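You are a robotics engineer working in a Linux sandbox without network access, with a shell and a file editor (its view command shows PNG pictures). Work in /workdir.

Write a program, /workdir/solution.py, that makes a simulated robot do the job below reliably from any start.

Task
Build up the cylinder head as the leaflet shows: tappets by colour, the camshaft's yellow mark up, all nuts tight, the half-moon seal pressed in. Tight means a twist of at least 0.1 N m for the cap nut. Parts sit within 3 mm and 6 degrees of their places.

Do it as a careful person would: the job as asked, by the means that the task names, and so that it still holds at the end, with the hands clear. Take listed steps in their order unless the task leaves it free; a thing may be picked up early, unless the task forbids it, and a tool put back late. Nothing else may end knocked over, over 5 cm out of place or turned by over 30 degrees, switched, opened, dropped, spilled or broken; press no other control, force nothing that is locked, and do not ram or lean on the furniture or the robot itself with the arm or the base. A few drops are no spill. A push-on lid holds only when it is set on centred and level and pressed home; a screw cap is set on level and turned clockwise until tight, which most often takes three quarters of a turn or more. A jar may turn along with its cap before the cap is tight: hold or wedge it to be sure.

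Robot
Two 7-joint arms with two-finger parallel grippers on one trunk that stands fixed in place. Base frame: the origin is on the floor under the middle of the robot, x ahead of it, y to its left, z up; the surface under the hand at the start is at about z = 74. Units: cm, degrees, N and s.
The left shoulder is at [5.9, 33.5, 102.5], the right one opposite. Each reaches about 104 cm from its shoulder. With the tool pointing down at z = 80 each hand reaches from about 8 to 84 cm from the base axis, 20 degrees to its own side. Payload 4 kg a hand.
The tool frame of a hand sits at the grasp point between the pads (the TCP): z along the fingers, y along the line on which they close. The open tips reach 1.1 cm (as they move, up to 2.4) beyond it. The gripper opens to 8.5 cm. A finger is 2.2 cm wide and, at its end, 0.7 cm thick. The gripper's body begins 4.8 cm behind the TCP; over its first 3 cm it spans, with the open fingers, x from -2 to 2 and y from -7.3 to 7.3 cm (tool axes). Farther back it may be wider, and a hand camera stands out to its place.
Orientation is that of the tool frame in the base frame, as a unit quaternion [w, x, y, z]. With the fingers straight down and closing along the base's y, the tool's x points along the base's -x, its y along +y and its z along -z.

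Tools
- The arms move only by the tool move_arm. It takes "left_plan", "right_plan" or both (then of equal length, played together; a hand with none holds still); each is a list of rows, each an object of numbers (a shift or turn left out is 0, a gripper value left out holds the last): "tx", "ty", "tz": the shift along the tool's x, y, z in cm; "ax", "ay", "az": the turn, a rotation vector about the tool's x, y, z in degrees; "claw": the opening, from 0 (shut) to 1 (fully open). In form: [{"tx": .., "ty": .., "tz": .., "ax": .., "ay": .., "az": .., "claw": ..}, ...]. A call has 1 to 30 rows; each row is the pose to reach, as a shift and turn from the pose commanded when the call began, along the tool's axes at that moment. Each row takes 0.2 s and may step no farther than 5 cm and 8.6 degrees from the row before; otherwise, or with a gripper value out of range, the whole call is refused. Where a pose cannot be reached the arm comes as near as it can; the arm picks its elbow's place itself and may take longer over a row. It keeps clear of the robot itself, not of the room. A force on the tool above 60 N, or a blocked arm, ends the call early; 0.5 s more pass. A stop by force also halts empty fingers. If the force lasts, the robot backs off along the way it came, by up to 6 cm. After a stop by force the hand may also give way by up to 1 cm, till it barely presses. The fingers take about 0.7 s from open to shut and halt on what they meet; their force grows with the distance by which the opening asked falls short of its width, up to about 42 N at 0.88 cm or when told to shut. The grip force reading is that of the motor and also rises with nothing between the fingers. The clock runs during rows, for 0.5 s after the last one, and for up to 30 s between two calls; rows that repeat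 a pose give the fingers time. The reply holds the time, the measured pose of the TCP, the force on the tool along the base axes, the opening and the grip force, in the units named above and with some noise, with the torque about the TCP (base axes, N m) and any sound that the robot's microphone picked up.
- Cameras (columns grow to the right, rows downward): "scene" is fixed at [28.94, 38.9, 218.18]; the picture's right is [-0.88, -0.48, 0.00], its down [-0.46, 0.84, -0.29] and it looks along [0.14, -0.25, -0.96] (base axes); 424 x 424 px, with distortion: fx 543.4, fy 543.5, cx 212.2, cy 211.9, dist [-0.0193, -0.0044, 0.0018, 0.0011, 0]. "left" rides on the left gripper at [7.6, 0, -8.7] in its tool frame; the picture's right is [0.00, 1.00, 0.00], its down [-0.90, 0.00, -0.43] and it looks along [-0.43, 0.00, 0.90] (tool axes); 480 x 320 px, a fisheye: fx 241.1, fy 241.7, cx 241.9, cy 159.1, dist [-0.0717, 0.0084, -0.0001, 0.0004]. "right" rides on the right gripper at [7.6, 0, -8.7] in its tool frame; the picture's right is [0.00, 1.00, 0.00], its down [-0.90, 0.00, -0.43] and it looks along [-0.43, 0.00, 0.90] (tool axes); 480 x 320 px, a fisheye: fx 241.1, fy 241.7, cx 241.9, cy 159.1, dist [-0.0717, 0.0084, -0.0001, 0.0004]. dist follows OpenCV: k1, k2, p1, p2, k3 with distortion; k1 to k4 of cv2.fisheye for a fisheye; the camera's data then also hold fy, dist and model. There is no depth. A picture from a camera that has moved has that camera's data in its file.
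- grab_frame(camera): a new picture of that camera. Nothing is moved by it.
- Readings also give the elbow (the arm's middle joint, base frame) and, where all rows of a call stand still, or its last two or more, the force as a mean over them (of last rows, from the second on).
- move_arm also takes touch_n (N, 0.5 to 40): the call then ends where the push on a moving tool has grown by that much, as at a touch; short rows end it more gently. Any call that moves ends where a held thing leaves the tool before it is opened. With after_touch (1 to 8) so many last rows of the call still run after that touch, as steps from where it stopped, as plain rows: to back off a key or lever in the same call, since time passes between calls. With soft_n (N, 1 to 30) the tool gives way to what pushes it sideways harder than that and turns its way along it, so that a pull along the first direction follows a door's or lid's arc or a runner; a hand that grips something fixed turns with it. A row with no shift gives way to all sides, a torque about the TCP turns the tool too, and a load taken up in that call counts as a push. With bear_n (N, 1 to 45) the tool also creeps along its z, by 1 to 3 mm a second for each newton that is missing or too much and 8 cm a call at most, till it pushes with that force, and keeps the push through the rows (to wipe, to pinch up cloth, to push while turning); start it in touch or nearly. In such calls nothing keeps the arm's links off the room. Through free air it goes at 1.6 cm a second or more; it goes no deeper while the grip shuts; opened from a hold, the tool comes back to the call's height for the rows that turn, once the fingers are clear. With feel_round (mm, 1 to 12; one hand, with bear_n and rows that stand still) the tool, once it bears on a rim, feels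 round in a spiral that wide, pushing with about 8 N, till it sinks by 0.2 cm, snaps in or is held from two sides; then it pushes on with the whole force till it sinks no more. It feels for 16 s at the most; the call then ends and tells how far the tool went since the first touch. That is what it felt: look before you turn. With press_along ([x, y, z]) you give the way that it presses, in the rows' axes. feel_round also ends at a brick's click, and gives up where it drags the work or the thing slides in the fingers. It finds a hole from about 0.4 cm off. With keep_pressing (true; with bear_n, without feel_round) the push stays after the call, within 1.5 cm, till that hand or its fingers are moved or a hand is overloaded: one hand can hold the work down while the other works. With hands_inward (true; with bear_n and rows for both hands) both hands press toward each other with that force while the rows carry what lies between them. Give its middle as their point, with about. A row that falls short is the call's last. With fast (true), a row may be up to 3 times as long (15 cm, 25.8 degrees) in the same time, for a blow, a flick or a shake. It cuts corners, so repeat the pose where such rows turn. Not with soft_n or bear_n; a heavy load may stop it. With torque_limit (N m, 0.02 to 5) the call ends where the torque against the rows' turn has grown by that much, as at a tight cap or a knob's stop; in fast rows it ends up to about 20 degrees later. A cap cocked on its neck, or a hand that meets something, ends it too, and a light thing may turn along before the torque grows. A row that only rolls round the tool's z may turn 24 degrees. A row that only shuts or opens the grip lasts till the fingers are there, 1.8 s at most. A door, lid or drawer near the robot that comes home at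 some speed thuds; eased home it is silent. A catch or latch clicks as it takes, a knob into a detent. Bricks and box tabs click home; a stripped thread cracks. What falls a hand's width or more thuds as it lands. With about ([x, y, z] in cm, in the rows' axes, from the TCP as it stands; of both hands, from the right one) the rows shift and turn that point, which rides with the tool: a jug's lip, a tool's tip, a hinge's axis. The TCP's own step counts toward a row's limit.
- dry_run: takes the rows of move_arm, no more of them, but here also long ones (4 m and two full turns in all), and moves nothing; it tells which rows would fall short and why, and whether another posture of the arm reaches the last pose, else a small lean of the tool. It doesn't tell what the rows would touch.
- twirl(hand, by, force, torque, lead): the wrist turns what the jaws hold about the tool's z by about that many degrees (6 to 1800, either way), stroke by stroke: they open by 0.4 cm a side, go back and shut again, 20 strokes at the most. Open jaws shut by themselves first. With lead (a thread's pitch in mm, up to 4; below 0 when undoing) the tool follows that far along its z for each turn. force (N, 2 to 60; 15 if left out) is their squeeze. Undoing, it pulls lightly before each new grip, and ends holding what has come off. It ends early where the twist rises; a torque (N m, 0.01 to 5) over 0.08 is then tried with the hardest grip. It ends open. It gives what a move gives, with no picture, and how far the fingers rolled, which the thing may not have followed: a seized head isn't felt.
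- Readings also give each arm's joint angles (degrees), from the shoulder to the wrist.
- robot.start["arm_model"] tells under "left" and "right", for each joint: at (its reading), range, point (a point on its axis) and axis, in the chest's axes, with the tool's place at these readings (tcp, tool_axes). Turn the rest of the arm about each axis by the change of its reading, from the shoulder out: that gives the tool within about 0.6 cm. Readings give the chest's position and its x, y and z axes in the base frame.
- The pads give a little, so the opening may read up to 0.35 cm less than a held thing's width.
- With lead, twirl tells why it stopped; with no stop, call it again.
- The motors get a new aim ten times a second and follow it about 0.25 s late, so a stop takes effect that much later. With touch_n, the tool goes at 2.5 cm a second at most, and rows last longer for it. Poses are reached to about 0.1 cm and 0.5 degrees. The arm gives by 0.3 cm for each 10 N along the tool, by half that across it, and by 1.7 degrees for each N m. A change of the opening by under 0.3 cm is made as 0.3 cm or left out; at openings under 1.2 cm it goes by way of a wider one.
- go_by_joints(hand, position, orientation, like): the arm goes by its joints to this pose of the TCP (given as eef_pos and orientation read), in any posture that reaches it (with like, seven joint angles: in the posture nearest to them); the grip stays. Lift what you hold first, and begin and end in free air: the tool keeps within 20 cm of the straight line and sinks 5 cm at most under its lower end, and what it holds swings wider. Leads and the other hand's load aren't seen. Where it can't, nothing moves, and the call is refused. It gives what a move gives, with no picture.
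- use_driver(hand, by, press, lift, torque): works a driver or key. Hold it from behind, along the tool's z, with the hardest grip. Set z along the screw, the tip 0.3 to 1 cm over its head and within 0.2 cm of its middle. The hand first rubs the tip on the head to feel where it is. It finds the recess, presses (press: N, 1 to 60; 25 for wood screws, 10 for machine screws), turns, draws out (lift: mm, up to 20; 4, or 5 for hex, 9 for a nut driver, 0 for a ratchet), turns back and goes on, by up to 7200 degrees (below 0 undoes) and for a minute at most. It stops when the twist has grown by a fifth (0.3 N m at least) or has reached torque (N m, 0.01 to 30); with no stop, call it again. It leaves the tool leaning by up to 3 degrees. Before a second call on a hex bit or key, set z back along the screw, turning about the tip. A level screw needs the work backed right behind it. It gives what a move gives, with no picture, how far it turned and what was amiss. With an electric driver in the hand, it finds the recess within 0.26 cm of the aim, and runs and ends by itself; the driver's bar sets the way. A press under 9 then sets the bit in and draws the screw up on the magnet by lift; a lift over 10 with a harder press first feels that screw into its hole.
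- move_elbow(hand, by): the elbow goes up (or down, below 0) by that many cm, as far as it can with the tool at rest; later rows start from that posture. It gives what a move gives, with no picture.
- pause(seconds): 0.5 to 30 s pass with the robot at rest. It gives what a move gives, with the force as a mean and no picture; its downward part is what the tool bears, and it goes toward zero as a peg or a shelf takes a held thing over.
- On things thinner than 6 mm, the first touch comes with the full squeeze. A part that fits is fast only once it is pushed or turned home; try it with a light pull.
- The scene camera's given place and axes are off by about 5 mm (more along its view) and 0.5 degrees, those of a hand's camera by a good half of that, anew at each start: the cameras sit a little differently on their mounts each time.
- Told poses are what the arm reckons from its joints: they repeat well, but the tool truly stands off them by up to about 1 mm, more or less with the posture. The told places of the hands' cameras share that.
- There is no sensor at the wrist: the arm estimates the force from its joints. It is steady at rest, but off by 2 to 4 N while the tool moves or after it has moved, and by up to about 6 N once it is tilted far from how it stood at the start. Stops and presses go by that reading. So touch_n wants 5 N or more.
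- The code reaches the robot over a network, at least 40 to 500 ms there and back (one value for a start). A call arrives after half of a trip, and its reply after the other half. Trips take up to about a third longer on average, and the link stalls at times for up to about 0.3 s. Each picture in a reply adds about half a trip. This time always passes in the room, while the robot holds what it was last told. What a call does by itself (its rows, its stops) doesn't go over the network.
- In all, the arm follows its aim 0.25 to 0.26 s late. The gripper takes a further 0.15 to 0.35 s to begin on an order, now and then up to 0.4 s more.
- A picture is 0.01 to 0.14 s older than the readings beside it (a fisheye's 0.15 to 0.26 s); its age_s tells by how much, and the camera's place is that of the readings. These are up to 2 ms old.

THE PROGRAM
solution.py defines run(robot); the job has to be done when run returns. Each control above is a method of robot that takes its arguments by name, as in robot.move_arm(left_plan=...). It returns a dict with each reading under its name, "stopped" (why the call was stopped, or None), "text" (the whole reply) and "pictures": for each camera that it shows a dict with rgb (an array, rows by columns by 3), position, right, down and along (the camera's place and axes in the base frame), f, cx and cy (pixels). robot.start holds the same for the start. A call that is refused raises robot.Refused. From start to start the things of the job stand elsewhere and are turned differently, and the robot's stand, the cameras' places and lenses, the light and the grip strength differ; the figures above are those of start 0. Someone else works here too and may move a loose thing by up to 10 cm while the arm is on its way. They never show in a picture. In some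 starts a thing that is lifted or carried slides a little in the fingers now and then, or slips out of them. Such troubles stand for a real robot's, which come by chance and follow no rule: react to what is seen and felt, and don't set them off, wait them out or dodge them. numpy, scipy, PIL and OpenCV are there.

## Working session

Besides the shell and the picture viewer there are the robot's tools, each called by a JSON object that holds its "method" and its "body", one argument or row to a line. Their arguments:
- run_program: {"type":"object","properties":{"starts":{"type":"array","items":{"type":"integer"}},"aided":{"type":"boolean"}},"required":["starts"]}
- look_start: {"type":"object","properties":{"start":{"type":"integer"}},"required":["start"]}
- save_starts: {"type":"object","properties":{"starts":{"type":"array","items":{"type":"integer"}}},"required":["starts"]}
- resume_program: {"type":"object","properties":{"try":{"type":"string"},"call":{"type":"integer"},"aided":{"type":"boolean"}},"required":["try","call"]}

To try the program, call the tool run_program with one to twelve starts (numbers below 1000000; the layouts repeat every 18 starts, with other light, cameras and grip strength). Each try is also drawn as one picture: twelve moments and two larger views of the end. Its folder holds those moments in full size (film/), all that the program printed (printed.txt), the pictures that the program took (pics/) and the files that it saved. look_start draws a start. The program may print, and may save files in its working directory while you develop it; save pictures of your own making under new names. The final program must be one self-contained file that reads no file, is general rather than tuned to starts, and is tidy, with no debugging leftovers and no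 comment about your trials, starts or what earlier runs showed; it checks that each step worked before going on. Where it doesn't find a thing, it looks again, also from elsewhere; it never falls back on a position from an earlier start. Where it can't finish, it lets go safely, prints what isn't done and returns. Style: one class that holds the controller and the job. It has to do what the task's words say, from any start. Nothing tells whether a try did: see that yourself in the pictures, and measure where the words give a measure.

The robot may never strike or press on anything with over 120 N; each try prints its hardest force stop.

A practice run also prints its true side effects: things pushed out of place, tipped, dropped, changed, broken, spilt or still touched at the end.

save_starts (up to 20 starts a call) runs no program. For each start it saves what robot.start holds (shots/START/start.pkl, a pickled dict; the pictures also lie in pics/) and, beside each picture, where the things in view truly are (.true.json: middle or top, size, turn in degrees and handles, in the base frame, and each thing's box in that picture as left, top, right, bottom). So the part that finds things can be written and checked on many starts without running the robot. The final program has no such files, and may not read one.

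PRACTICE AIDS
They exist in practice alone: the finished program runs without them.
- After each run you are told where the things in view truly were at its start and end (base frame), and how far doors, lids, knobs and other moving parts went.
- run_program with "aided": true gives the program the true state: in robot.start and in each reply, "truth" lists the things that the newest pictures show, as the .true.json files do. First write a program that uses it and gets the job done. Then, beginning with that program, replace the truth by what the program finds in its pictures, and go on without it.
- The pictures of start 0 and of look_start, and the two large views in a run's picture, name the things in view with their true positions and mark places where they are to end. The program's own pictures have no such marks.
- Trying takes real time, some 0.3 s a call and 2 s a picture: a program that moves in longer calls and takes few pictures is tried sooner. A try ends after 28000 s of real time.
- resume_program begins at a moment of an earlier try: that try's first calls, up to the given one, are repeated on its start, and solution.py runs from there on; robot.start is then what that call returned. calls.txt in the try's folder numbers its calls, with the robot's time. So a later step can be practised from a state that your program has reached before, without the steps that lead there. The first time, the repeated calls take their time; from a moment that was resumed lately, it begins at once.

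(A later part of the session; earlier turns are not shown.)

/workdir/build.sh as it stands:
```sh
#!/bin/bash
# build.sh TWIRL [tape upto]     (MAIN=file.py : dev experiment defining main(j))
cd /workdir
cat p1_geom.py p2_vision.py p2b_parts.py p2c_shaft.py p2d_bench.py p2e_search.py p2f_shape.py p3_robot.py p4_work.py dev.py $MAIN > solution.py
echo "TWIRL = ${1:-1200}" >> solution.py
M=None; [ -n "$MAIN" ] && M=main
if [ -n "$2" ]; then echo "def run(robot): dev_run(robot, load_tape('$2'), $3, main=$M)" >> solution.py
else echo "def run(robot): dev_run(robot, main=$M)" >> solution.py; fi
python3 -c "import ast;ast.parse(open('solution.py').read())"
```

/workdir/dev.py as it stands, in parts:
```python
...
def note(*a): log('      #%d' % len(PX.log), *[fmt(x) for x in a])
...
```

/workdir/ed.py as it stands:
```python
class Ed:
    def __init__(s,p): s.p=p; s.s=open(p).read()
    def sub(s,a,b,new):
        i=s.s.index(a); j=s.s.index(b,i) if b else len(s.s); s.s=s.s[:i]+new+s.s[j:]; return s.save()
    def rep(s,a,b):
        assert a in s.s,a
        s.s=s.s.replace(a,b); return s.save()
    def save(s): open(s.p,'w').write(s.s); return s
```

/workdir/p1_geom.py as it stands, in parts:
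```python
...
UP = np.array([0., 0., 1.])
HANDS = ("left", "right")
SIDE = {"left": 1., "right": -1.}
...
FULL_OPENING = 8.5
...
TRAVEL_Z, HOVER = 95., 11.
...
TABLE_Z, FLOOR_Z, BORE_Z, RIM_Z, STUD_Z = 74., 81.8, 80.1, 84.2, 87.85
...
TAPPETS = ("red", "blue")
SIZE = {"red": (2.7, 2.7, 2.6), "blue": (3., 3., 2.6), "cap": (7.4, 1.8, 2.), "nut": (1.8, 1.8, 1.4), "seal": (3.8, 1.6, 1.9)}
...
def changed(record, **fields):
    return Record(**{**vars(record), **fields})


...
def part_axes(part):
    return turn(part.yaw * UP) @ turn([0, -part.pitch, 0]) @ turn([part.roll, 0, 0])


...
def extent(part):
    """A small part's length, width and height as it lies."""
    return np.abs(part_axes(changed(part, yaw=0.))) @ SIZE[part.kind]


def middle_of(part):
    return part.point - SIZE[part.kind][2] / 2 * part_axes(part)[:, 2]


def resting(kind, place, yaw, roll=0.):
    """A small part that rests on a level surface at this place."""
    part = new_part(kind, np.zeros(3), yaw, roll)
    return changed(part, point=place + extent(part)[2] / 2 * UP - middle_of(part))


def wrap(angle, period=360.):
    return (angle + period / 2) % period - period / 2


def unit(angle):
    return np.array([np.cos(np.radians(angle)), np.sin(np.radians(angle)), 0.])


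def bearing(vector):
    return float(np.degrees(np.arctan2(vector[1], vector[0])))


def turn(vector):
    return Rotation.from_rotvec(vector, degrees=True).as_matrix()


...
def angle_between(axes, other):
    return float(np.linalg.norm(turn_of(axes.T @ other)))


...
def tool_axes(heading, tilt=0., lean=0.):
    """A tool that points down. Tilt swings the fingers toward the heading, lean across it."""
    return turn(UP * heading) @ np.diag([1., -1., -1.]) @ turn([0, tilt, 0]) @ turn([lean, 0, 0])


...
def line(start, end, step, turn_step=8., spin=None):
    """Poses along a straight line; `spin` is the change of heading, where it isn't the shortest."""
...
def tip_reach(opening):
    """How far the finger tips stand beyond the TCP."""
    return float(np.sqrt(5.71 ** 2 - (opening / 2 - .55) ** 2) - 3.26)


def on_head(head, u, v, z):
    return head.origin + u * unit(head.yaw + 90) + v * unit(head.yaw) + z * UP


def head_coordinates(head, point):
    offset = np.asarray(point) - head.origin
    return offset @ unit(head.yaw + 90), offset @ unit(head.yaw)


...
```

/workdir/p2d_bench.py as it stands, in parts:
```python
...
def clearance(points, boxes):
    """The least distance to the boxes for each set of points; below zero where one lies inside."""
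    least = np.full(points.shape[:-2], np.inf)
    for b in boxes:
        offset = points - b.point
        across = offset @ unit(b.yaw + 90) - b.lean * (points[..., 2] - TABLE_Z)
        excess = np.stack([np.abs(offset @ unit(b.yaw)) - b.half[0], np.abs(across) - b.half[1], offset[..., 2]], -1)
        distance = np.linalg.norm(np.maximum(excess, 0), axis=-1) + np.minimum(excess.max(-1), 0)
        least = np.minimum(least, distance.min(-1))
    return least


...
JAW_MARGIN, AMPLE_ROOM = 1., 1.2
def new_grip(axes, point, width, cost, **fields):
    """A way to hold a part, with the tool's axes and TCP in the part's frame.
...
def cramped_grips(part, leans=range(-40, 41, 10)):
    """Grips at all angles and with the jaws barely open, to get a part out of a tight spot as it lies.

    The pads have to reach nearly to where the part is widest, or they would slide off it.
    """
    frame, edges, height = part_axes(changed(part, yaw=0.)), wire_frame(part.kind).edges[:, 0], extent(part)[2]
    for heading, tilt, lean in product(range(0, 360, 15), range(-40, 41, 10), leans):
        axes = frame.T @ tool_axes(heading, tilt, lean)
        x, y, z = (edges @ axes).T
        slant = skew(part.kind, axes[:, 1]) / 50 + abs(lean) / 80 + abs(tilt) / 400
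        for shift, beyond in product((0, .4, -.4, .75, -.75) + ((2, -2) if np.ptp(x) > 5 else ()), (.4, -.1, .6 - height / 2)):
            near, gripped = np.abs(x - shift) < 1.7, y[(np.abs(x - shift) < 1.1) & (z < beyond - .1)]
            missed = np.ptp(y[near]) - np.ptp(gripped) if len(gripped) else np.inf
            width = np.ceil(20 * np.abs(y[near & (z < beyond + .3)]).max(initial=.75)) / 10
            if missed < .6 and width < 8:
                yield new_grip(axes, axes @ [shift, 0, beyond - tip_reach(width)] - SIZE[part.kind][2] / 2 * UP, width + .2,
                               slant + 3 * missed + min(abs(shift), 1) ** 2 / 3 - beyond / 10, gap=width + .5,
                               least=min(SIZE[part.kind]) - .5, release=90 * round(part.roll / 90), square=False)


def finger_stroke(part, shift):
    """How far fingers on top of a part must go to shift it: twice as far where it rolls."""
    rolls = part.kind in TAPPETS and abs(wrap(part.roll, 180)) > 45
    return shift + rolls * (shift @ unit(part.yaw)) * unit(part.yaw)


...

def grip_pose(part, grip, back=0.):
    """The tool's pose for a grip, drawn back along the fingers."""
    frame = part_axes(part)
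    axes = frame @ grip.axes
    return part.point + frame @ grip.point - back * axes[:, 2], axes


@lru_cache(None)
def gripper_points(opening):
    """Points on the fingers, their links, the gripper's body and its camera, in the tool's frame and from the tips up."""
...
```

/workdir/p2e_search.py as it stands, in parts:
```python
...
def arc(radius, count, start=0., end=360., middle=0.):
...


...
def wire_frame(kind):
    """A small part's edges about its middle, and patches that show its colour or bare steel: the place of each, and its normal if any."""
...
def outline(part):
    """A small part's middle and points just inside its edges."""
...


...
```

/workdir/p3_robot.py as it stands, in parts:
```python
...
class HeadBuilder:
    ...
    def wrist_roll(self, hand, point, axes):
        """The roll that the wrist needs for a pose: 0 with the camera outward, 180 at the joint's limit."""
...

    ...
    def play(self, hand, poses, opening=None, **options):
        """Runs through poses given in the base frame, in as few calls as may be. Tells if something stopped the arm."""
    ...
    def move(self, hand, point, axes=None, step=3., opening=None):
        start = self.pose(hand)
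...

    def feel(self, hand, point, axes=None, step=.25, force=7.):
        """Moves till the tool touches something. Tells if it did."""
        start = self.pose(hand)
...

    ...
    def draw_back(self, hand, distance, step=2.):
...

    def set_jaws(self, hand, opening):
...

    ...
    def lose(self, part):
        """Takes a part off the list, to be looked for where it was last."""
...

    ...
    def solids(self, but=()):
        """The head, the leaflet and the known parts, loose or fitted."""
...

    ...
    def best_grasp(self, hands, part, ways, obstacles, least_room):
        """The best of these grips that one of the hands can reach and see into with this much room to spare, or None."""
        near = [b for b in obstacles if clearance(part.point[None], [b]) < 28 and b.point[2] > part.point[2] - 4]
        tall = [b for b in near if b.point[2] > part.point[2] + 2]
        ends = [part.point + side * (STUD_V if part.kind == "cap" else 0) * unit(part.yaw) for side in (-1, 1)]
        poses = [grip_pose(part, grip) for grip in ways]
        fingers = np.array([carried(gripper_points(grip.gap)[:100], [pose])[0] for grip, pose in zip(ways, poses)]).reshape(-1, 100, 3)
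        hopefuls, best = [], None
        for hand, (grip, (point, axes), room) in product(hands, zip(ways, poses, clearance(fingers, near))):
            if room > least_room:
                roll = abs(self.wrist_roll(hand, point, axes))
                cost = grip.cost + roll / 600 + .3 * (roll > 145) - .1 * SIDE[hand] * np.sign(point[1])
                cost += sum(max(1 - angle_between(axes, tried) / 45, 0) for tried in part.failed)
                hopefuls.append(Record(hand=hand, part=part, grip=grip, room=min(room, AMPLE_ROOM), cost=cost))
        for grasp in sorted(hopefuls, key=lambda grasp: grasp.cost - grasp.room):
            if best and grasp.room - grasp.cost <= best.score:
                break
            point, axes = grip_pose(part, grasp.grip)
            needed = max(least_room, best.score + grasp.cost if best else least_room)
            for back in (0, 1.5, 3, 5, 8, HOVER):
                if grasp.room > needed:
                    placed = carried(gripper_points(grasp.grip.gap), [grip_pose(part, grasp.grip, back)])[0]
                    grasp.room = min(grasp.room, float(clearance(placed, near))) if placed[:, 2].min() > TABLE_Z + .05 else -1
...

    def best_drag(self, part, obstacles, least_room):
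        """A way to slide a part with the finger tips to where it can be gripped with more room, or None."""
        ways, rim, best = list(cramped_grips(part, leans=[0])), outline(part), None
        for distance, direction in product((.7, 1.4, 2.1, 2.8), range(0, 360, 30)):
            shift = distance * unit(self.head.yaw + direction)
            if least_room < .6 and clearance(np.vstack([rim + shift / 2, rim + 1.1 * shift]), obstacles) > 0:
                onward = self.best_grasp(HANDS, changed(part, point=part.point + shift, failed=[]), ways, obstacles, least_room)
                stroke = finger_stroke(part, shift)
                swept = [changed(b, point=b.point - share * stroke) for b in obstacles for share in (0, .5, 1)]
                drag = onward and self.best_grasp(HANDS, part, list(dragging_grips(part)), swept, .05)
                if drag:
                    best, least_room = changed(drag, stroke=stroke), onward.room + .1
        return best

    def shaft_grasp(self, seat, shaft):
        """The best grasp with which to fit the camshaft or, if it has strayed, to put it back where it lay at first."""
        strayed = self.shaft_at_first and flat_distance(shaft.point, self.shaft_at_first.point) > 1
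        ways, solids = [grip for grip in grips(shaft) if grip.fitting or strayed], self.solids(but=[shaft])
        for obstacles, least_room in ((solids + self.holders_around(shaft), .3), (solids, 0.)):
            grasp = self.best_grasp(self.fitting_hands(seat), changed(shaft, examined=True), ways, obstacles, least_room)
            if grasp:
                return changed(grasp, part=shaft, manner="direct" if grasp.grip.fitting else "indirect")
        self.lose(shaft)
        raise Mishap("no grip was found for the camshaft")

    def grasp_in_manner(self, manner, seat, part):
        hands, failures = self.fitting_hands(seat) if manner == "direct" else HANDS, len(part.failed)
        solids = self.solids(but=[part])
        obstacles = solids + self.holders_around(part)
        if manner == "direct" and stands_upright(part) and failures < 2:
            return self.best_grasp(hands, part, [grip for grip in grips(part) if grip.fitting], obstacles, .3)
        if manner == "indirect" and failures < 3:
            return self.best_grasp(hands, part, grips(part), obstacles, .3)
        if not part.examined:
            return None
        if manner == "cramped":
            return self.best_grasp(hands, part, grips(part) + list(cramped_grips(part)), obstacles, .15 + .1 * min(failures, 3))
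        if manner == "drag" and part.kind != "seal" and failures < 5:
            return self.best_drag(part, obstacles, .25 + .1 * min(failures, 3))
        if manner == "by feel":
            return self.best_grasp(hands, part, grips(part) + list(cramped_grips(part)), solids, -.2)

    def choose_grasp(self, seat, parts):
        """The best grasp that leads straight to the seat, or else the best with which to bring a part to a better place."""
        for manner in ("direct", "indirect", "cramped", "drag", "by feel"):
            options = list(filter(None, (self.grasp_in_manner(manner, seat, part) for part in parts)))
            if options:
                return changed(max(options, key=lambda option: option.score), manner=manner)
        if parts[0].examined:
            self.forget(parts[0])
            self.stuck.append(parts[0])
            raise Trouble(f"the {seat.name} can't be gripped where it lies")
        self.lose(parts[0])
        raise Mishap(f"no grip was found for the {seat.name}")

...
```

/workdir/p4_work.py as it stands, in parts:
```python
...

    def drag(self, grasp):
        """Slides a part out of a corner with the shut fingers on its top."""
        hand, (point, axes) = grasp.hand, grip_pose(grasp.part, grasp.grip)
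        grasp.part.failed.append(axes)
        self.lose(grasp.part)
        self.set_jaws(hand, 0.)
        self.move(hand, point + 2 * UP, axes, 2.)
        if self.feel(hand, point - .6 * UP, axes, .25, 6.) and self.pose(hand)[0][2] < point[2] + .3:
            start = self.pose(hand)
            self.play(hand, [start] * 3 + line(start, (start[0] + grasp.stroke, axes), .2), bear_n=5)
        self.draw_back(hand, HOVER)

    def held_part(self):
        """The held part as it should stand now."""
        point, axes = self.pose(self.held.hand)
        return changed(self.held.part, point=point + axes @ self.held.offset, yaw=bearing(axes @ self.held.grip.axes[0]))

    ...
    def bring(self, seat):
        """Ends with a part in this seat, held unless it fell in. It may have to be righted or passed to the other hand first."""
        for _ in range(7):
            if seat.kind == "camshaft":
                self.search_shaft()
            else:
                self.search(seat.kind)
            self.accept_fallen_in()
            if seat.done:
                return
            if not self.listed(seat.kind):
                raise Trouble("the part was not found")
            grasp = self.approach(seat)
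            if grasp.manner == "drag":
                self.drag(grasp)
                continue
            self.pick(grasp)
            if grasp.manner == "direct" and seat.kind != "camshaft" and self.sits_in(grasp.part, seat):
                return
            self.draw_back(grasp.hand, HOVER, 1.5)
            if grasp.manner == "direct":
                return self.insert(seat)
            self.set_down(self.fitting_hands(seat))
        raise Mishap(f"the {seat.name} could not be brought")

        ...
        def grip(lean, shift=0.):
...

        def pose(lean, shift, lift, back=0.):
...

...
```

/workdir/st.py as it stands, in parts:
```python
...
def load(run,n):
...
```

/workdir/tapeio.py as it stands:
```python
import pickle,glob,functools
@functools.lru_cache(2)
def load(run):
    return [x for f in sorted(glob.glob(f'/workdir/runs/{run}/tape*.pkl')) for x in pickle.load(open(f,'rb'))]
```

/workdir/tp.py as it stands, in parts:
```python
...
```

View /workdir/v/m.png

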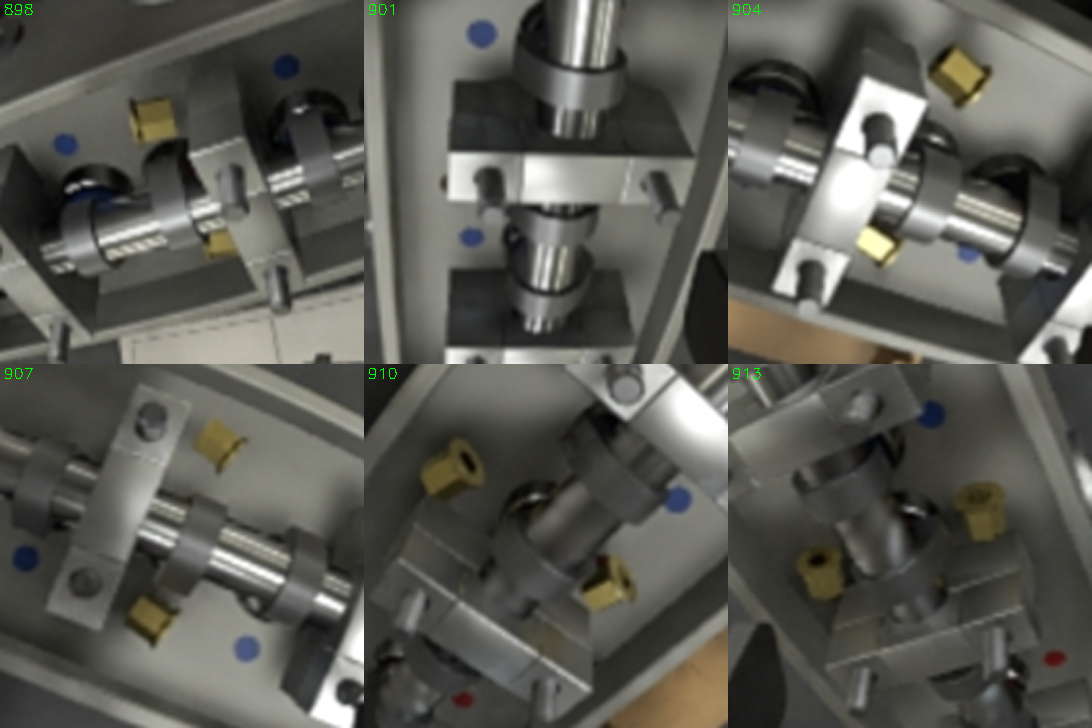

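```bash
cd /workdir; mkdir -p old/v6; cp p*.py old/v6/; python3 - <<'P'
from ed import Ed
e=Ed('p2d_bench.py')
e.sub('def finger_stroke','def grip_pose','''def rolls(part):
    return part.kind in TAPPETS + ("nut",) and abs(wrap(part.roll, 180)) > 45


def dragging_grips(part, shift):
    """Ways to set the shut fingers on top of a part that is to be shifted. One that rolls goes half as far as they do, and only that way."""
    frame, lag = part_axes(part), shift * rolls(part)
    for heading, x, y in product(range(0, 360, 10), (0, .5, -.5, 1, -1), (0, .35, -.35, .7, -.7)):
        axes = tool_axes(bearing(shift) + heading)
        point = axes @ [x, y, -tip_reach(0) - extent(part)[2] / 2] - lag / 2
        if abs(lag @ unit(part.yaw + 90)) < .2 and np.all(np.abs(lag @ axes)[:2] / 2 + np.abs([x, y]) < (1.15, .75)):
            yield new_grip(frame.T @ axes, point @ frame - SIZE[part.kind][2] / 2 * UP, 0., x ** 2 / 3 + y ** 2 / 1.5, gap=0.)


def pushing_grips(part, shift):
    """Ways to set one finger's tip, or both shut, behind a part that is to be shifted."""
    frame = turn(-bearing(shift) * UP) @ part_axes(part)
    rim = wire_frame(part.kind).edges[:, 0] @ frame.T
    pad = np.array(list(product(np.linspace(-1.1, 1.1, 12), np.linspace(0, .7, 4), np.linspace(-1.6, 0, 9))))
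    for heading, tilt, lean, sides in product(range(0, 360, 90), (0, 25, -25), range(-40, 41, 10), ((1,), (-1,), (1, -1))):
        axes, gap = tool_axes(heading, tilt, lean), min(np.ptp(rim[:, 0]) + 1.7, FULL_OPENING) * (len(sides) == 1)
        tip = np.vstack([(pad + [0, gap / 2, tip_reach(gap)]) * [1, side, 1] for side in sides]) @ axes.T
        for level, aside, behind in product((-.2, .3), np.arange(-1.5, 1.6, .3), (.2, .7)):
            rise = level - tip[:, 2].min()
            low = tip[tip[:, 2] + rise < rim[:, 2].max()]
            off_centre = max(abs(aside) - np.ptp(low[:, 1]) / 2, 0)
            point = np.array([rim[:, 0].min() - behind - low[:, 0].max(), aside - low[:, 1].mean(), rise])
            if off_centre < .5:
                yield new_grip(frame.T @ axes, point @ frame - SIZE[part.kind][2] / 2 * UP, gap,
                               off_centre + abs(aside) / 5 + level / 2 + behind / 3 + (abs(tilt) + abs(lean)) / 300, gap=gap)


''')
e=Ed('p3_robot.py')
e.sub('    def best_drag','    def shaft_grasp','''    def better_places(self, part, obstacles, least_room):
        """Shifts that would bring a part to where it can be gripped, the best first, and after them those that bring it into the open."""
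        ways, rim, above, found = list(cramped_grips(part, leans=[0])), outline(part), middle_of(part) + 2.5 * UP, []
        directions = [self.head.yaw + angle for angle in range(0, 360, 45)] + [part.yaw, part.yaw + 180] * rolls(part)
        for shift in (distance * unit(direction) for distance, direction in product((.7, 1.4, 2.1, 2.8), directions)):
            if clearance(np.vstack([rim + shift / 2, rim + 1.1 * shift]), obstacles) > min(clearance(rim, obstacles) - .05, 0):
                onward = self.best_grasp(HANDS, changed(part, point=part.point + shift, failed=[]), ways, obstacles, least_room)
                gain = np.diff(clearance(np.array([[above], [above + shift]]), obstacles))[0] - .2
                found.append((10 + onward.score if onward else gain, shift))
        return [shift for worth, shift in sorted(found, key=lambda item: -item[0]) if worth > 0]

    def best_shove(self, part, obstacles, least_room):
        """A way to push, roll or drag a part with the finger tips to a better place, or None."""
        for shift in self.better_places(part, obstacles, least_room):
            for ways, stroke in ((pushing_grips, shift + .3 * unit(bearing(shift))), (dragging_grips, shift * (1 + rolls(part)))):
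                swept = [changed(b, point=b.point - share * stroke) for b in obstacles for share in np.linspace(0, 1, 4)]
                shove = self.best_grasp(HANDS, part, list(ways(part, shift)), swept, .15)
                if shove:
                    return changed(shove, stroke=stroke, from_above=ways is dragging_grips)

''')
e.rep('''        if manner == "drag" and part.kind != "seal" and failures < 5:
            return self.best_drag(part, obstacles, .25 + .1 * min(failures, 3))''','''        if manner == "shove" and failures % 4 < 3:
            return self.best_shove(part, obstacles, .25 + .1 * min(failures, 3))''')
e.rep('"cramped", "drag", "by feel"','"cramped", "shove", "by feel"')
e=Ed('p4_work.py')
e.sub('    def drag(self','    def held_part','''    def shove(self, grasp):
        """Moves a part out of a corner with the finger tips, behind it or on its top."""
        hand, (point, axes) = grasp.hand, grip_pose(grasp.part, grasp.grip)
        grasp.part.failed.append(axes)
        self.lose(grasp.part)
        self.set_jaws(hand, grasp.grip.gap)
        self.move(hand, *grip_pose(grasp.part, grasp.grip, 4.), 2.)
        touched = self.feel(hand, point - .6 * grasp.from_above * UP, axes, .3, 6.)
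        start = self.pose(hand)
        note("NOTE shove", touched, start[0] - point)
        if touched == grasp.from_above and start[0][2] < point[2] + .3:
            if grasp.from_above:
                self.play(hand, [start] * 3 + line(start, (start[0] + grasp.stroke, axes), .2), bear_n=5)
            else:
                self.feel(hand, point + grasp.stroke, axes, .2)
                self.move(hand, self.pose(hand)[0] - .3 * unit(bearing(grasp.stroke)))
            note("NOTE shoved", self.pose(hand)[0] - start[0], grasp.stroke)
        self.draw_back(hand, HOVER)

''')
e.rep('''            if grasp.manner == "drag":
                self.drag(grasp)''','''            if grasp.manner == "shove":
                self.shove(grasp)''')
P
./build.sh 60; cat > t18.py <<'P'
import sys,time,numpy as np
from st import load
j,g=load('025_start6',914); globals().update({k:v for k,v in g.items() if k not in('load','__name__')})
j.stuck=[]; j.loose=[p for p in j.loose if p.point[2]<80]; base=list(j.loose)
uv=lambda p: np.r_[head_coordinates(j.head,p),p[2]].round(1)
def P(kind,u,v,yaw,roll):
    p=resting(kind,on_head(j.head,u,v,FLOOR_Z),yaw+j.head.yaw,roll); p.examined=True; return p
def story(p,seat):
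    s='%s y%d r%d:'%(uv(middle_of(p))[:2],p.yaw-j.head.yaw,p.roll); t=time.time()
    for k in range(4):
        j.loose=base+[p]; j.stuck=[]
        try: gr=j.choose_grasp(seat,[p])
        except Trouble: s+=' TROUBLE'; break
        pt,ax=grip_pose(p,gr.grip)
        if gr.manner!='shove': s+=' %s r%.2f c%.2f'%(gr.manner.upper() if 'feel' in gr.manner else gr.manner,gr.room,gr.grip.cost); break
        sh=gr.stroke/(1+rolls(p)) if gr.from_above else gr.stroke-.3*unit(bearing(gr.stroke))
        p=changed(p,point=p.point+sh)
        s+=' %s(gap%.1f sl%d r%.2f c%.2f)->%s'%('drag' if gr.from_above else 'push',gr.grip.gap,np.degrees(np.arccos(min(1,-ax[2,2]))),gr.room,gr.grip.cost,uv(middle_of(p))[:2])
    print(s,'%.0fs'%(time.time()-t),flush=True)
if __name__=='__main__':
    seat=j.steps[3][0]
    if len(sys.argv)<2:
        for a in ((-2.2,3.6,162,90),(-2.4,-2.8,165,90),(-10.4,4.9,0,0),(-11.3,4.4,-88,90),(11.4,-2.6,-45,90),(4.6,1.7,-142,90),(-1.2,4.7,8,180)): story(P('nut',*a),seat)
    else:
        rng=np.random.default_rng(int(sys.argv[1])); n=0
        while n<int(sys.argv[2]):
            p=P('nut',rng.uniform(-14.5,14.5),rng.choice([-1,1])*min(rng.uniform(1.6,5.2),4.7),rng.uniform(0,360),rng.choice([0,90,90,90,180]))
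            j.loose=base
            if clearance(middle_of(p)+(outline(p)-middle_of(p))*1.1,j.solids())>0: story(p,seat); n+=1
P
cat /tmp/st6.txt; ls states | tail -3
```

```text
sh_018_start26d.pkl
sh_018_start30.pkl
sh_018_start30d.pkl
```

```bash
cd /workdir; for i in $(seq 56); do [ -f states/025_start6_914.pkl ] && break; sleep 10; done; tail -2 /tmp/rp/log.txt | cut -c1-200; ls states | grep 025
```

```text
      #487 MISHAP the right arm fell short
      #488 MISHAP the right arm fell short
```

```bash
cd /workdir; pkill -f st.py; for s in 1 2 6 8 13 14; do echo $s $(grep "fit \[bearing" runs/025_start$s/log.txt | tail -1 | cut -c1-60) $(grep -m1 "fit_mount" runs/025_start$s/log.txt | cut -c1-160); done; sed -i 's/j.survey(); j.assemble()/(globals().get("main") or HeadBuilder.build)(j)/' st.py
```

```text
1 [359-406 t583] fit [bearing cap 3] -> None [41-40 t50] fit_mount [] -> [[0.27,0.04,-0.09,-0.47,0.26,0.15],{origin=[51.75,0.64,0.0] yaw=10.38},0.16]
2 [459-502 t743] fit [bearing cap 2] -> None [41-40 t50] fit_mount [] -> [[0.03,0.22,-0.08,-0.25,0.01,0.15],{origin=[62.63,-3.84,0.0] yaw=-7.62},0.15]
6 [422-471 t713] fit [bearing cap 3] -> None [41-40 t56] fit_mount [] -> [[-0.18,0.37,0.11,-0.15,0.07,-0.16],{origin=[52.59,-8.35,0.0] yaw=5.25},0.2]
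8 [573-598 t986] fit [bearing cap 1] -> None [42-41 t63] fit_mount [] -> [[-0.11,0.09,0.01,0.03,0.26,0.04],{origin=[56.31,13.95,0.0] yaw=12.49},0.19]
13 [359-383 t565] fit [bearing cap 3] -> None [40-39 t55] fit_mount [] -> [[0.14,0.55,-0.47,-0.08,0.34,0.16],{origin=[55.66,-6.1,0.0] yaw=-4.61},0.23]
14 [461-540 t828] fit [bearing cap 3] -> None [42-41 t50] fit_mount [] -> [[0.15,-0.01,0.07,0.09,-0.04,-0.25],{origin=[56.51,-10.66,0.0] yaw=12.09},0.16]
```

```bash
cd /workdir; (OMP_NUM_THREADS=1 timeout 560 python3 st.py 025_start6 471 > /tmp/st6.txt 2>&1 &); OMP_NUM_THREADS=1 timeout 560 python3 st.py 025_start1 406; sleep 30; ls states | grep 025; timeout 100 python3 tp.py 025_start1 403 408;  timeout 100 python3 tp.py 025_start6 468 472
```

```text
025_start1_406.pkl
025_start6_471.pkl
403 move_ r 1 [0.0, 0.0, 0.0] {} t 580.9 [50.15, 9.21, 86.29] F [-2.3, 0.6, -0.5] T [-0.03, -0.42, 0.16] op 8.11  
404 move_ r 2 [-0.0, 0.0, -3.0] {} t 581.9 [50.11, 9.15, 88.95] F [0.2, 0.1, 0.7] T [-0.02, 0.08, 0.13] op 8.11  
405 pause r 0  {'seconds': 0.6} t 583.1 [50.12, 9.16, 88.92] F [0.5, 0.4, 1.4] T [-0.02, 0.12, 0.15] op 8.11  
406 grab
407 move_ r 12 [-40.7, -10.32, 0.84] {'fast': True} t 586.7 [47.28, -32.76, 88.04] F [-2.3, 1.4, 1.2] T [-0.03, -0.22, 0.3] op 8.51  
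408 pause r 0  {'seconds': 0.6} t 587.9 [47.34, -32.72, 88.09] F [-1.3, 1.6, 1.0] T [-0.11, -0.04, 0.31] op 8.51  
468 move_ r 11 [0.01, 0.06, 2.66] {'touch_n': 7.0} t 710.0 [51.78, 0.34, 86.2] F [0.7, -1.7, -1.5] T [0.37, 0.07, 0.07] op 8.12  
469 move_ r 1 [0.0, 0.0, 0.0] {} t 711.7 [51.83, 0.31, 86.25] F [0.6, -1.5, -1.7] T [0.33, 0.09, 0.14] op 7.4  
470 move_ r 1 [0.0, 0.0, 0.0] {} t 712.9 [51.83, 0.31, 86.25] F [0.7, -1.2, -1.7] T [0.31, 0.09, 0.15] op 8.12  
471 move_ r 2 [0.0, 0.0, -3.0] {} t 713.9 [51.86, 0.32, 89.31] F [0.3, -0.3, -1.6] T [0.04, -0.02, 0.03] op 8.12  
472 move_ r 14 [-40.78, -8.61, 1.35] {'fast': True} t 717.5 [47.19, -41.17, 87.63] F [0.7, -1.4, -1.1] T [0.29, 0.03, 0.23] op 8.52  Traceback (most recent call last):
  File "<string>", line 2100, in build
  File "<string>", line 2090, in assemble
  File "<string>", line 2081, in work_on
  File "<string>", line 2067, in persist
  File "<string>", line 2081, in <lambda>
  File "<string>", line 2046, in fit
  File "<string>", line 2021, in leave_seated
  File "<string>", line 1292, in look
  File "/workdir/st.py", line 14, in __getattr__
    pickle.dump({k:v for k,v in vars(j).items() if k!='robot'},open(f'/workdir/states/{RUN}_{len(s.log)}.pkl','wb'))
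    ~~~~~~~~~~~^^^^^^^^^^^^^^^^^^^^^^^^^^^^^^^^^^^^^^^^^^^^^^^^^^^^^^^^^^^^^^^^^^^^^^^^^^^^^^^^^^^^^^^^^^^^^^^^^^^^^
AttributeError: Can't get local object 'main.<locals>.insert'

During handling of the above exception, another exception occurred:

Traceback (most recent call last):
  File "/workdir/st.py", line 17, in <module>
    PX=P2(R(),load_tape(RUN),10**9); j=HeadBuilder(PX); (globals().get("main") or HeadBuilder.build)(j)
                                                        ~~~~~~~~~~~~~~~~~~~~~~~~~~~~~~~~~~~~~~~~~~~~^^^
  File "<string>", line 2222, in main
  File "<string>", line 2103, in build
  File "<string>", line 2067, in persist
  File "<string>", line 2055, in recover
  File "<string>", line 1233, in set_jaws
  File "<string>", line 2208, in play
  File "<string>", line 1193, in play
  File "/workdir/st.py", line 14, in __getattr__
    pickle.dump({k:v for k,v in vars(j).items() if k!='robot'},open(f'/workdir/states/{RUN}_{len(s.log)}.pkl','wb'))
    ~~~~~~~~~~~^^^^^^^^^^^^^^^^^^^^^^^^^^^^^^^^^^^^^^^^^^^^^^^^^^^^^^^^^^^^^^^^^^^^^^^^^^^^^^^^^^^^^^^^^^^^^^^^^^^^^
AttributeError: Can't get local object 'main.<locals>.insert'
```

```bash
cd /workdir; sed -i "s/if k!='robot'}/if k!='robot' and not callable(v)}/" st.py; (OMP_NUM_THREADS=1 timeout 560 python3 st.py 025_start6 472 > /tmp/st6.txt 2>&1 &); OMP_NUM_THREADS=1 timeout 560 python3 st.py 025_start1 407; for i in $(seq 20); do [ -f states/025_start6_472.pkl ] && break; sleep 10; done; ls -la states | grep 025; sed -i "s/'025_start6',914/'025_start6',472/" t18.py
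```

```text
-rw-r--r--  1 agent agent 13588170 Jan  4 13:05 025_start1_406.pkl
-rw-r--r--  1 agent agent 13591977 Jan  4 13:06 025_start1_407.pkl
-rw-r--r--  1 agent agent 13588444 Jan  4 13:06 025_start6_471.pkl
-rw-r--r--  1 agent agent 13593039 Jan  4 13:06 025_start6_472.pkl
```

```bash
cd /workdir; OMP_NUM_THREADS=1 timeout 570 python3 t18.py
```

```text
[-2.2  3.6] y162 r90: drag(gap0.0 sl0 r0.24 c0.08)->[-2.4  4.3] push(gap3.5 sl26 r0.18 c0.14)->[-4.5  4.3] cramped r0.28 c0.22 178s
[-2.4 -2.8] y165 r90: BY FEEL r-0.19 c0.79 132s
[-10.4   4.9] y0 r0: BY FEEL r-0.01 c0.25 87s
[-11.3   4.4] y-88 r90: cramped r0.25 c1.18 10s
[11.4 -2.6] y-45 r90: drag(gap0.0 sl0 r0.15 c0.08)->[11.9 -3.1] cramped r0.16 c0.97 129s
```

```bash
cd /workdir; python3 - <<'P'
from ed import Ed
e=Ed('p3_robot.py')
e.sub('        poses = [grip_pose(part, grip) for grip in ways]','        for grasp in sorted(hopefuls','''        hopefuls, best = [], None
        for hand, (grip, point, axes, room) in product(hands, roomy_grips(part, ways, near, least_room)):
            roll = abs(self.wrist_roll(hand, point, axes))
            cost = grip.cost + roll / 600 + .3 * (roll > 145) - .1 * SIDE[hand] * np.sign(point[1])
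            cost += sum(max(1 - angle_between(axes, tried) / 45, 0) for tried in part.failed)
            hopefuls.append(Record(hand=hand, part=part, grip=grip, room=min(room, AMPLE_ROOM), cost=cost))
''')
e.rep('''middle_of(part) + 2.5 * UP, []''','''middle_of(part) + 2.5 * UP + arc(1.5, 8), []''')
e.rep('''gain = np.diff(clearance(np.array([[above], [above + shift]]), obstacles))[0] - .2''','''gain = np.mean(clearance(above[:, None] + shift, obstacles) - clearance(above[:, None], obstacles)) - .1''')
e=Ed('p2d_bench.py')
e.rep('''@lru_cache(None)
def gripper_points''','''def roomy_grips(part, ways, boxes, least_room):
    """The grips that leave the fingers this much room, each with the tool's pose and the room."""
    frame = part_axes(part)
    poses = [(part.point + frame @ grip.point, frame @ grip.axes) for grip in ways]
    fingers = np.array([point + gripper_points(grip.gap)[:100] @ axes.T for grip, (point, axes) in zip(ways, poses)]).reshape(-1, 100, 3)
    room = np.full(len(ways), AMPLE_ROOM)
    for b in sorted(boxes, key=lambda b: clearance(part.point[None], [b])):
        if clearance(part.point[None], [b]) < 14:
            hopeful = room > least_room
            room[hopeful] = np.minimum(room[hopeful], clearance(fingers[hopeful], [b]))
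    return [(ways[k], *poses[k], room[k]) for k in np.flatnonzero(room > least_room)]


@lru_cache(None)
def gripper_points''')
Ed('p3_robot.py').rep('room=min(room, AMPLE_ROOM), cost','room=room, cost')
P
./build.sh 60; OMP_NUM_THREADS=1 timeout 570 python3 -m cProfile -s cumtime t18.py | head -50 | cut -c1-200
```

```text
[-2.2  3.6] y162 r90: drag(gap0.0 sl0 r0.24 c0.08)->[-2.4  4.3] push(gap3.5 sl26 r0.18 c0.14)->[-4.5  4.3] cramped r0.28 c0.22 45s
[-2.4 -2.8] y165 r90: drag(gap0.0 sl0 r0.15 c0.16)->[-2.4 -3.5] push(gap3.4 sl30 r0.24 c0.94)->[-5.2 -3.5] cramped r0.31 c-0.01 17s
[-10.4   4.9] y0 r0: push(gap3.5 sl10 r0.17 c0.00)->[-12.5   4.9] drag(gap0.0 sl0 r0.19 c0.41)->[-12.5   3.5] cramped r0.28 c0.20 9s
[-11.3   4.4] y-88 r90: cramped r0.25 c1.18 2s
[11.4 -2.6] y-45 r90: drag(gap0.0 sl0 r0.15 c0.08)->[11.9 -3.1] cramped r0.16 c0.97 13s
[4.6 1.7] y-142 r90: TROUBLE 20s
[-1.2  4.7] y8 r180: push(gap3.5 sl26 r0.26 c0.08)->[-4.   4.7] drag(gap0.0 sl0 r0.24 c0.08)->[-5.   3.7] cramped r0.26 c0.04 14s
         57595680 function calls (57578853 primitive calls) in 120.179 seconds

   Ordered by: cumulative time

   ncalls  tottime  percall  cumtime  percall filename:lineno(function)
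    528/1    0.040    0.000  120.179  120.179 {built-in method builtins.exec}
        1    0.000    0.000  120.179  120.179 t18.py:1(<module>)
        7    0.001    0.000  119.653   17.093 t18.py:8(story)
       16    0.001    0.000  119.643    7.478 <string>:1681(choose_grasp)
      118    0.002    0.000  119.642    1.014 <string>:1684(<genexpr>)
       59    0.203    0.003  119.641    2.028 <string>:1664(grasp_in_manner)
       10    0.428    0.043   92.985    9.298 <string>:1644(best_shove)
      283    0.367    0.001   80.395    0.284 <string>:1602(best_grasp)
    99263   18.717    0.000   68.768    0.001 <string>:596(clearance)
  9479466   43.573    0.000   43.573    0.000 {method 'reduce' of 'numpy.ufunc' objects}
      283   11.151    0.039   38.086    0.135 <string>:809(roomy_grips)
  2538253    0.871    0.000   28.101    0.000 {method 'max' of 'numpy.ndarray' objects}
  2538253    0.474    0.000   27.229    0.000 _methods.py:41(_amax)
   544704    8.281    0.000   20.231    0.000 <string>:784(pushing_grips)
       10    0.016    0.002   19.687    1.969 <string>:1633(better_places)
   656551    3.999    0.000   14.545    0.000 _linalg.py:2623(norm)
   488917    7.184    0.000   14.167    0.000 <string>:750(cramped_grips)
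  1791288    0.840    0.000    6.198    0.000 fromnumeric.py:2962(ptp)
  1791288    1.876    0.000    5.358    0.000 _methods.py:234(_ptp)
   641557    4.075    0.000    4.440    0.000 shape_base.py:380(stack)
  1332049    3.479    0.000    3.962    0.000 <string>:109(unit)
  2014898    0.776    0.000    3.691    0.000 {method 'min' of 'numpy.ndarray' objects}
   684288    0.250    0.000    3.174    0.000 {method 'mean' of 'numpy.ndarray' objects}
   684443    1.094    0.000    2.927    0.000 _methods.py:117(_mean)
  2014898    0.369    0.000    2.915    0.000 _methods.py:45(_amin)
     5590    0.291    0.000    2.084    0.000 <string>:774(dragging_grips)
   435113    2.007    0.000    2.007    0.000 <string>:117(turn)
    91850    0.495    0.000    1.980    0.000 <string>:141(tool_axes)
  2028468    1.862    0.000    1.862    0.000 {built-in method numpy.array}
  1040334    1.106    0.000    1.230    0.000 <string>:694(new_grip)
       72    0.003    0.000    1.185    0.016 __init__.py:1(<module>)
    49958    0.196    0.000    0.899    0.000 <string>:78(part_axes)
    40664    0.093    0.000    0.769    0.000 <string>:90(extent)
   684443    0.671    0.000    0.756    0.000 _methods.py:75(_count_reduce_items)
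    25462    0.020    0.000    0.751    0.000 {built-in method builtins.sorted}
    22201    0.013    0.000    0.729    0.000 <string>:815(<lambda>)
   550494    0.564    0.000    0.564    0.000 <string>:164(tip_reach)
    648/5    0.003    0.000    0.480    0.096 <frozen importlib._bootstrap>:1349(_find_and_load)
```

```bash
cd /workdir; python3 - <<'P'
from ed import Ed
e=Ed('p2d_bench.py')
e.sub('    least = np.full(points.shape[:-2], np.inf)','    return least','''    least, (x, y, z) = np.full(points.shape[:-2], np.inf), np.moveaxis(points, -1, 0)
    for b in boxes:
        dx, dy, (cos, sin, _) = x - b.point[0], y - b.point[1], unit(b.yaw)
        along, across = cos * dx + sin * dy, cos * dy - sin * dx - b.lean * (z - TABLE_Z)
        excess = np.array([np.abs(along) - b.half[0], np.abs(across) - b.half[1], z - b.point[2]])
        distance = np.linalg.norm(np.maximum(excess, 0), axis=0) + np.minimum(excess.max(0), 0)
        least = np.minimum(least, distance.min(-1))
''')
e.rep('(0, .4, -.4, .75, -.75) + ((2','(0, .4, -.4, .75, -.75, 1.05, -1.05) + ((2')
P
./build.sh 60; export OMP_NUM_THREADS=1; (timeout 560 python3 t18.py 1 40 > /tmp/a1.txt &); timeout 100 python3 t18.py; timeout 450 python3 t18.py 2 30; sleep 20; cat /tmp/a1.txt
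```

```text
[-2.2  3.6] y162 r90: drag(gap0.0 sl0 r0.24 c0.08)->[-2.4  4.3] push(gap3.5 sl26 r0.18 c0.14)->[-4.5  4.3] cramped r0.28 c0.22 23s
[-2.4 -2.8] y165 r90: drag(gap0.0 sl0 r0.15 c0.16)->[-2.4 -3.5] push(gap3.4 sl30 r0.24 c0.94)->[-5.2 -3.5] cramped r0.31 c-0.01 13s
[-10.4   4.9] y0 r0: push(gap3.5 sl10 r0.17 c0.00)->[-12.5   4.9] cramped r0.32 c1.61 5s
[-11.3   4.4] y-88 r90: cramped r0.25 c1.18 2s
[11.4 -2.6] y-45 r90: drag(gap0.0 sl0 r0.15 c0.08)->[11.9 -3.1] cramped r0.16 c0.97 9s
[4.6 1.7] y-142 r90: BY FEEL r-0.15 c1.70 14s
[-1.2  4.7] y8 r180: push(gap3.5 sl26 r0.26 c0.08)->[-4.   4.7] cramped r0.35 c0.37 5s
[-5.5  4.6] y147 r90: cramped r0.25 c1.37 2sTraceback (most recent call last):
  File "/workdir/t18.py", line 29, in <module>
    if clearance(middle_of(p)+(outline(p)-middle_of(p))*1.1,j.solids())>0: story(p,seat); n+=1
                                                                           ~~~~~^^^^^^^^
  File "/workdir/t18.py", line 12, in story
    try: gr=j.choose_grasp(seat,[p])
            ~~~~~~~~~~~~~~^^^^^^^^^^
  File "<string>", line 1684, in choose_grasp
  File "<string>", line 1684, in <genexpr>
  File "<string>", line 1677, in grasp_in_manner
  File "<string>", line 1646, in best_shove
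  File "<string>", line 1636, in better_places
TypeError: can't multiply sequence by non-int of type 'numpy.bool'
Traceback (most recent call last):
  File "/workdir/t18.py", line 29, in <module>
    if clearance(middle_of(p)+(outline(p)-middle_of(p))*1.1,j.solids())>0: story(p,seat); n+=1
                                                                           ~~~~~^^^^^^^^
  File "/workdir/t18.py", line 12, in story
    try: gr=j.choose_grasp(seat,[p])
            ~~~~~~~~~~~~~~^^^^^^^^^^
  File "<string>", line 1684, in choose_grasp
  File "<string>", line 1684, in <genexpr>
  File "<string>", line 1677, in grasp_in_manner
  File "<string>", line 1646, in best_shove
  File "<string>", line 1636, in better_places
TypeError: can't multiply sequence by non-int of type 'numpy.bool'
```

```bash
cd /workdir; python3 - <<'P'
from ed import Ed
Ed('p3_robot.py').rep("[part.yaw, part.yaw + 180] * rolls(part)","([part.yaw, part.yaw + 180] if rolls(part) else [])")
P
./build.sh 60; export OMP_NUM_THREADS=1; (timeout 560 python3 t18.py 1 40 > /tmp/a1.txt &);  timeout 540 python3 t18.py 2 40; sleep 20; cat /tmp/a1.txt
```

```text
[-6.9 -4.5] y33 r90: push(gap3.7 sl20 r0.24 c0.03)->[-9.  -4.5] cramped r0.26 c0.61 5s
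[-6.5 -3.6] y54 r90: push(gap3.7 sl20 r0.24 c0.61)->[-4.4 -3.6] cramped r0.15 c0.79 6s
[-2.   3.1] y227 r90: drag(gap0.0 sl0 r0.24 c0.33)->[-2.5  2.7] BY FEEL r-0.15 c0.29 18s
[13.6  3. ] y67 r90: BY FEEL r-0.18 c0.29 8s
[-4.5  4.7] y279 r90: cramped r0.28 c2.17 2s
[-5.3  3.3] y249 r180: cramped r0.21 c0.09 2s
[-11.4  -2.3] y318 r0: drag(gap0.0 sl0 r0.32 c0.41)->[-12.4  -3.3] cramped r0.39 c0.64 5s
[ 5.2 -3.9] y146 r180: cramped r0.20 c0.09 1s
[0.5 4.7] y157 r90: cramped r0.16 c1.13 1s
[11.4 -4.6] y179 r90: cramped r0.19 c2.31 2s
[5.6 3.5] y77 r90: cramped r0.19 c1.94 2s
[-11.6   4.1] y164 r0: cramped r0.18 c2.41 1s
[11.5 -3. ] y350 r180: drag(gap0.0 sl0 r0.31 c0.00)->[12.5 -4. ] cramped r0.23 c0.09 5s
[ 2.7 -3.1] y70 r90: push(gap3.5 sl38 r0.19 c0.58)->[ 4.  -2.6] cramped r0.17 c0.51 8s
[-13.9   2. ] y162 r180: drag(gap0.0 sl0 r0.17 c0.16)->[-12.4   3.4] cramped r0.39 c0.11 5s
[13.5  4.1] y199 r90: BY FEEL r-0.10 c0.11 6s
[-13.3   4.7] y282 r90: BY FEEL r-0.17 c0.61 4s
[-14.1  -1.6] y297 r90: BY FEEL r-0.10 c0.82 10s
[-11.3   4.7] y160 r0: drag(gap0.0 sl0 r0.39 c0.41)->[-12.3   3.7] cramped r0.32 c0.69 5s
[-5.3 -3. ] y131 r0: cramped r0.35 c0.64 2s
[-1.7  3.8] y102 r90: push(gap3.6 sl9 r0.21 c0.65)->[-4.5  3.8] cramped r0.27 c0.75 6s
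[-1.3 -4.7] y312 r90: push(gap3.7 sl24 r0.54 c0.05)->[-0.6 -4.7] cramped r0.27 c0.89 5s
[ 8.5 -4.7] y221 r0: push(gap3.5 sl26 r0.26 c0.08)->[ 5.7 -4.7] drag(gap0.0 sl0 r0.19 c0.08)->[ 4.7 -3.7] cramped r0.39 c0.69 8s
[-12.   -3.8] y138 r90: cramped r0.16 c1.24 2s
[-1.5  4.6] y196 r180: push(gap3.5 sl9 r0.20 c0.31)->[-4.3  4.6] cramped r0.25 c0.22 7s
[13.6  4.7] y201 r0: drag(gap0.0 sl0 r0.24 c0.08)->[12.6  3.7] cramped r0.29 c0.61 4s
[6.2 3.6] y104 r0: push(gap3.4 sl31 r0.20 c0.70)->[4.1 3.6] cramped r0.29 c0.69 6s
[-11.4   4.7] y241 r0: drag(gap0.0 sl0 r0.24 c0.33)->[-12.4   3.7] indirect r0.31 c0.45 3s
[-11.1  -4.7] y88 r180: drag(gap0.0 sl0 r0.23 c0.41)->[-12.6  -3.2] cramped r0.30 c0.06 5s
[4.1 4.1] y31 r90: cramped r0.16 c0.20 1s
[ 2.  -4.2] y265 r180: push(gap3.5 sl20 r0.20 c0.09)->[ 4.1 -4.2] cramped r0.28 c0.09 5s
[13.7  2.5] y152 r90: drag(gap0.0 sl0 r0.42 c0.08)->[13.4  3.2] drag(gap0.0 sl0 r0.52 c0.00)->[13.1  3.8] BY FEEL r-0.02 c0.11 19s
[-5.9  4.7] y55 r90: push(gap3.7 sl9 r0.21 c0.00)->[-3.8  4.7] cramped r0.17 c0.77 7s
[-12.6   4.7] y5 r180: cramped r0.25 c0.37 2s
[8.4 4.7] y97 r90: cramped r0.21 c0.45 1s
[-13.3   2.6] y175 r90: push(gap3.2 sl0 r0.26 c-0.03)->[-12.6   2.6] cramped r0.28 c0.08 7s
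[11.4  3.3] y127 r90: BY FEEL r-0.18 c-0.01 8s
[3.3 4.7] y124 r90: cramped r0.16 c1.91 2s
[5.  2.6] y4 r90: cramped r0.29 c0.99 2s
[-2.  -4.7] y346 r90: push(gap3.4 sl9 r0.21 c0.00)->[-4.1 -4.7] cramped r0.17 c0.22 5s
[-5.5  4.6] y147 r90: cramped r0.25 c1.37 2s
[ 1.4 -4.3] y193 r0: push(gap3.4 sl26 r0.17 c0.14)->[ 3.5 -4.3] cramped r0.23 c0.67 4s
[-4.9 -2.7] y163 r90: cramped r0.34 c0.11 1s
[-10.6  -2.3] y94 r90: TROUBLE 14s
[13.4 -3.5] y99 r90: BY FEEL r-0.17 c0.01 5s
[ 3.6 -3.8] y330 r90: cramped r0.18 c0.25 2s
[-13.4   3.3] y22 r90: drag(gap0.0 sl0 r0.44 c0.00)->[-13.1   3.9] cramped r0.16 c2.35 8s
[4.1 3.7] y93 r180: cramped r0.16 c0.04 2s
[10.3  4.7] y169 r180: push(gap3.5 sl26 r0.26 c0.08)->[12.4  4.7] cramped r0.25 c0.37 6s
[-6.6  3.9] y259 r0: drag(gap0.0 sl0 r0.58 c0.16)->[-3.8  3.9] cramped r0.33 c0.69 8s
[11.4  3.7] y8 r90: push(gap3.3 sl26 r0.23 c0.71)->[12.8  3.7] cramped r0.18 c0.39 7s
[ 5.  -4.6] y318 r180: cramped r0.28 c0.22 2s
[ 4.7 -4.4] y76 r90: cramped r0.27 c0.50 1s
[ 9.6 -4.6] y59 r0: push(gap3.5 sl20 r0.31 c0.28)->[12.4 -4.6] cramped r0.22 c1.38 5s
[-3.6  4.1] y64 r90: cramped r0.39 c1.42 2s
[-3.   2.5] y151 r0: cramped r0.19 c1.47 2s
[-11.4  -3. ] y261 r90: cramped r0.22 c1.18 2s
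[ 4.5 -4.7] y227 r90: cramped r0.19 c1.12 1s
[-7.   4.1] y46 r90: push(gap3.7 sl9 r0.21 c0.29)->[-4.9  4.1] cramped r0.17 c0.77 5s
[-3.6 -4. ] y164 r90: cramped r0.30 c0.36 2s
[ 2.5 -4.2] y131 r180: push(gap3.5 sl20 r0.20 c0.09)->[ 3.9 -4.2] cramped r0.29 c0.09 6s
[-6.3 -2.7] y207 r90: BY FEEL r-0.17 c0.75 13s
[13.7  4.4] y273 r90: BY FEEL r-0.19 c1.07 4s
[ 2.8 -4.1] y180 r180: push(gap3.5 sl26 r0.28 c0.37)->[ 4.2 -4.1] cramped r0.50 c0.25 6s
[-12.3  -2.4] y47 r90: cramped r0.16 c2.65 1s
[0.7 4.7] y144 r0: push(gap3.5 sl10 r0.26 c0.25)->[3.5 4.7] cramped r0.17 c1.26 5s
[-3.2  3.9] y249 r180: drag(gap0.0 sl0 r0.37 c0.08)->[-3.7  4.3] cramped r0.27 c0.22 8s
[4.1 3. ] y181 r90: cramped r0.32 c0.24 2s
[-14.   -4.7] y102 r90: BY FEEL r-0.17 c0.57 5s
[-14.    4.7] y94 r90: drag(gap0.0 sl0 r0.25 c0.16)->[-13.3   4.6] BY FEEL r-0.20 c0.01 9s
[10.1 -4.5] y226 r90: push(gap3.7 sl20 r0.21 c0.03)->[12.9 -4.5] cramped r0.17 c2.49 4s
[-3.7  2.1] y80 r90: cramped r0.26 c2.19 1s
[ 1.8 -4.4] y217 r90: push(gap3.7 sl9 r0.22 c0.06)->[ 4.6 -4.4] cramped r0.26 c0.82 4s
[10.5 -3.8] y103 r90: push(gap3.6 sl20 r0.25 c0.61)->[13.3 -3.8] drag(gap0.0 sl0 r0.63 c0.08)->[12.6 -3.6] cramped r0.26 c1.02 10s
[-13.5   4. ] y205 r0: drag(gap0.0 sl0 r0.41 c0.00)->[-12.5   3. ] cramped r0.33 c0.66 5s
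[-13.2  -2.3] y193 r0: drag(gap0.0 sl0 r0.43 c0.08)->[-12.7  -2.8] cramped r0.25 c0.66 5s
[-1.4  4.7] y286 r180: push(gap3.5 sl26 r0.26 c0.08)->[-4.2  4.7] cramped r0.22 c0.22 6s
[5.  4.7] y8 r180: cramped r0.35 c0.37 2s
[-6.9  2.6] y35 r90: BY FEEL r-0.12 c0.29 12s
[7.  3.8] y12 r90: push(gap3.4 sl9 r0.21 c0.65)->[4.2 3.8] cramped r0.50 c0.11 5s
```

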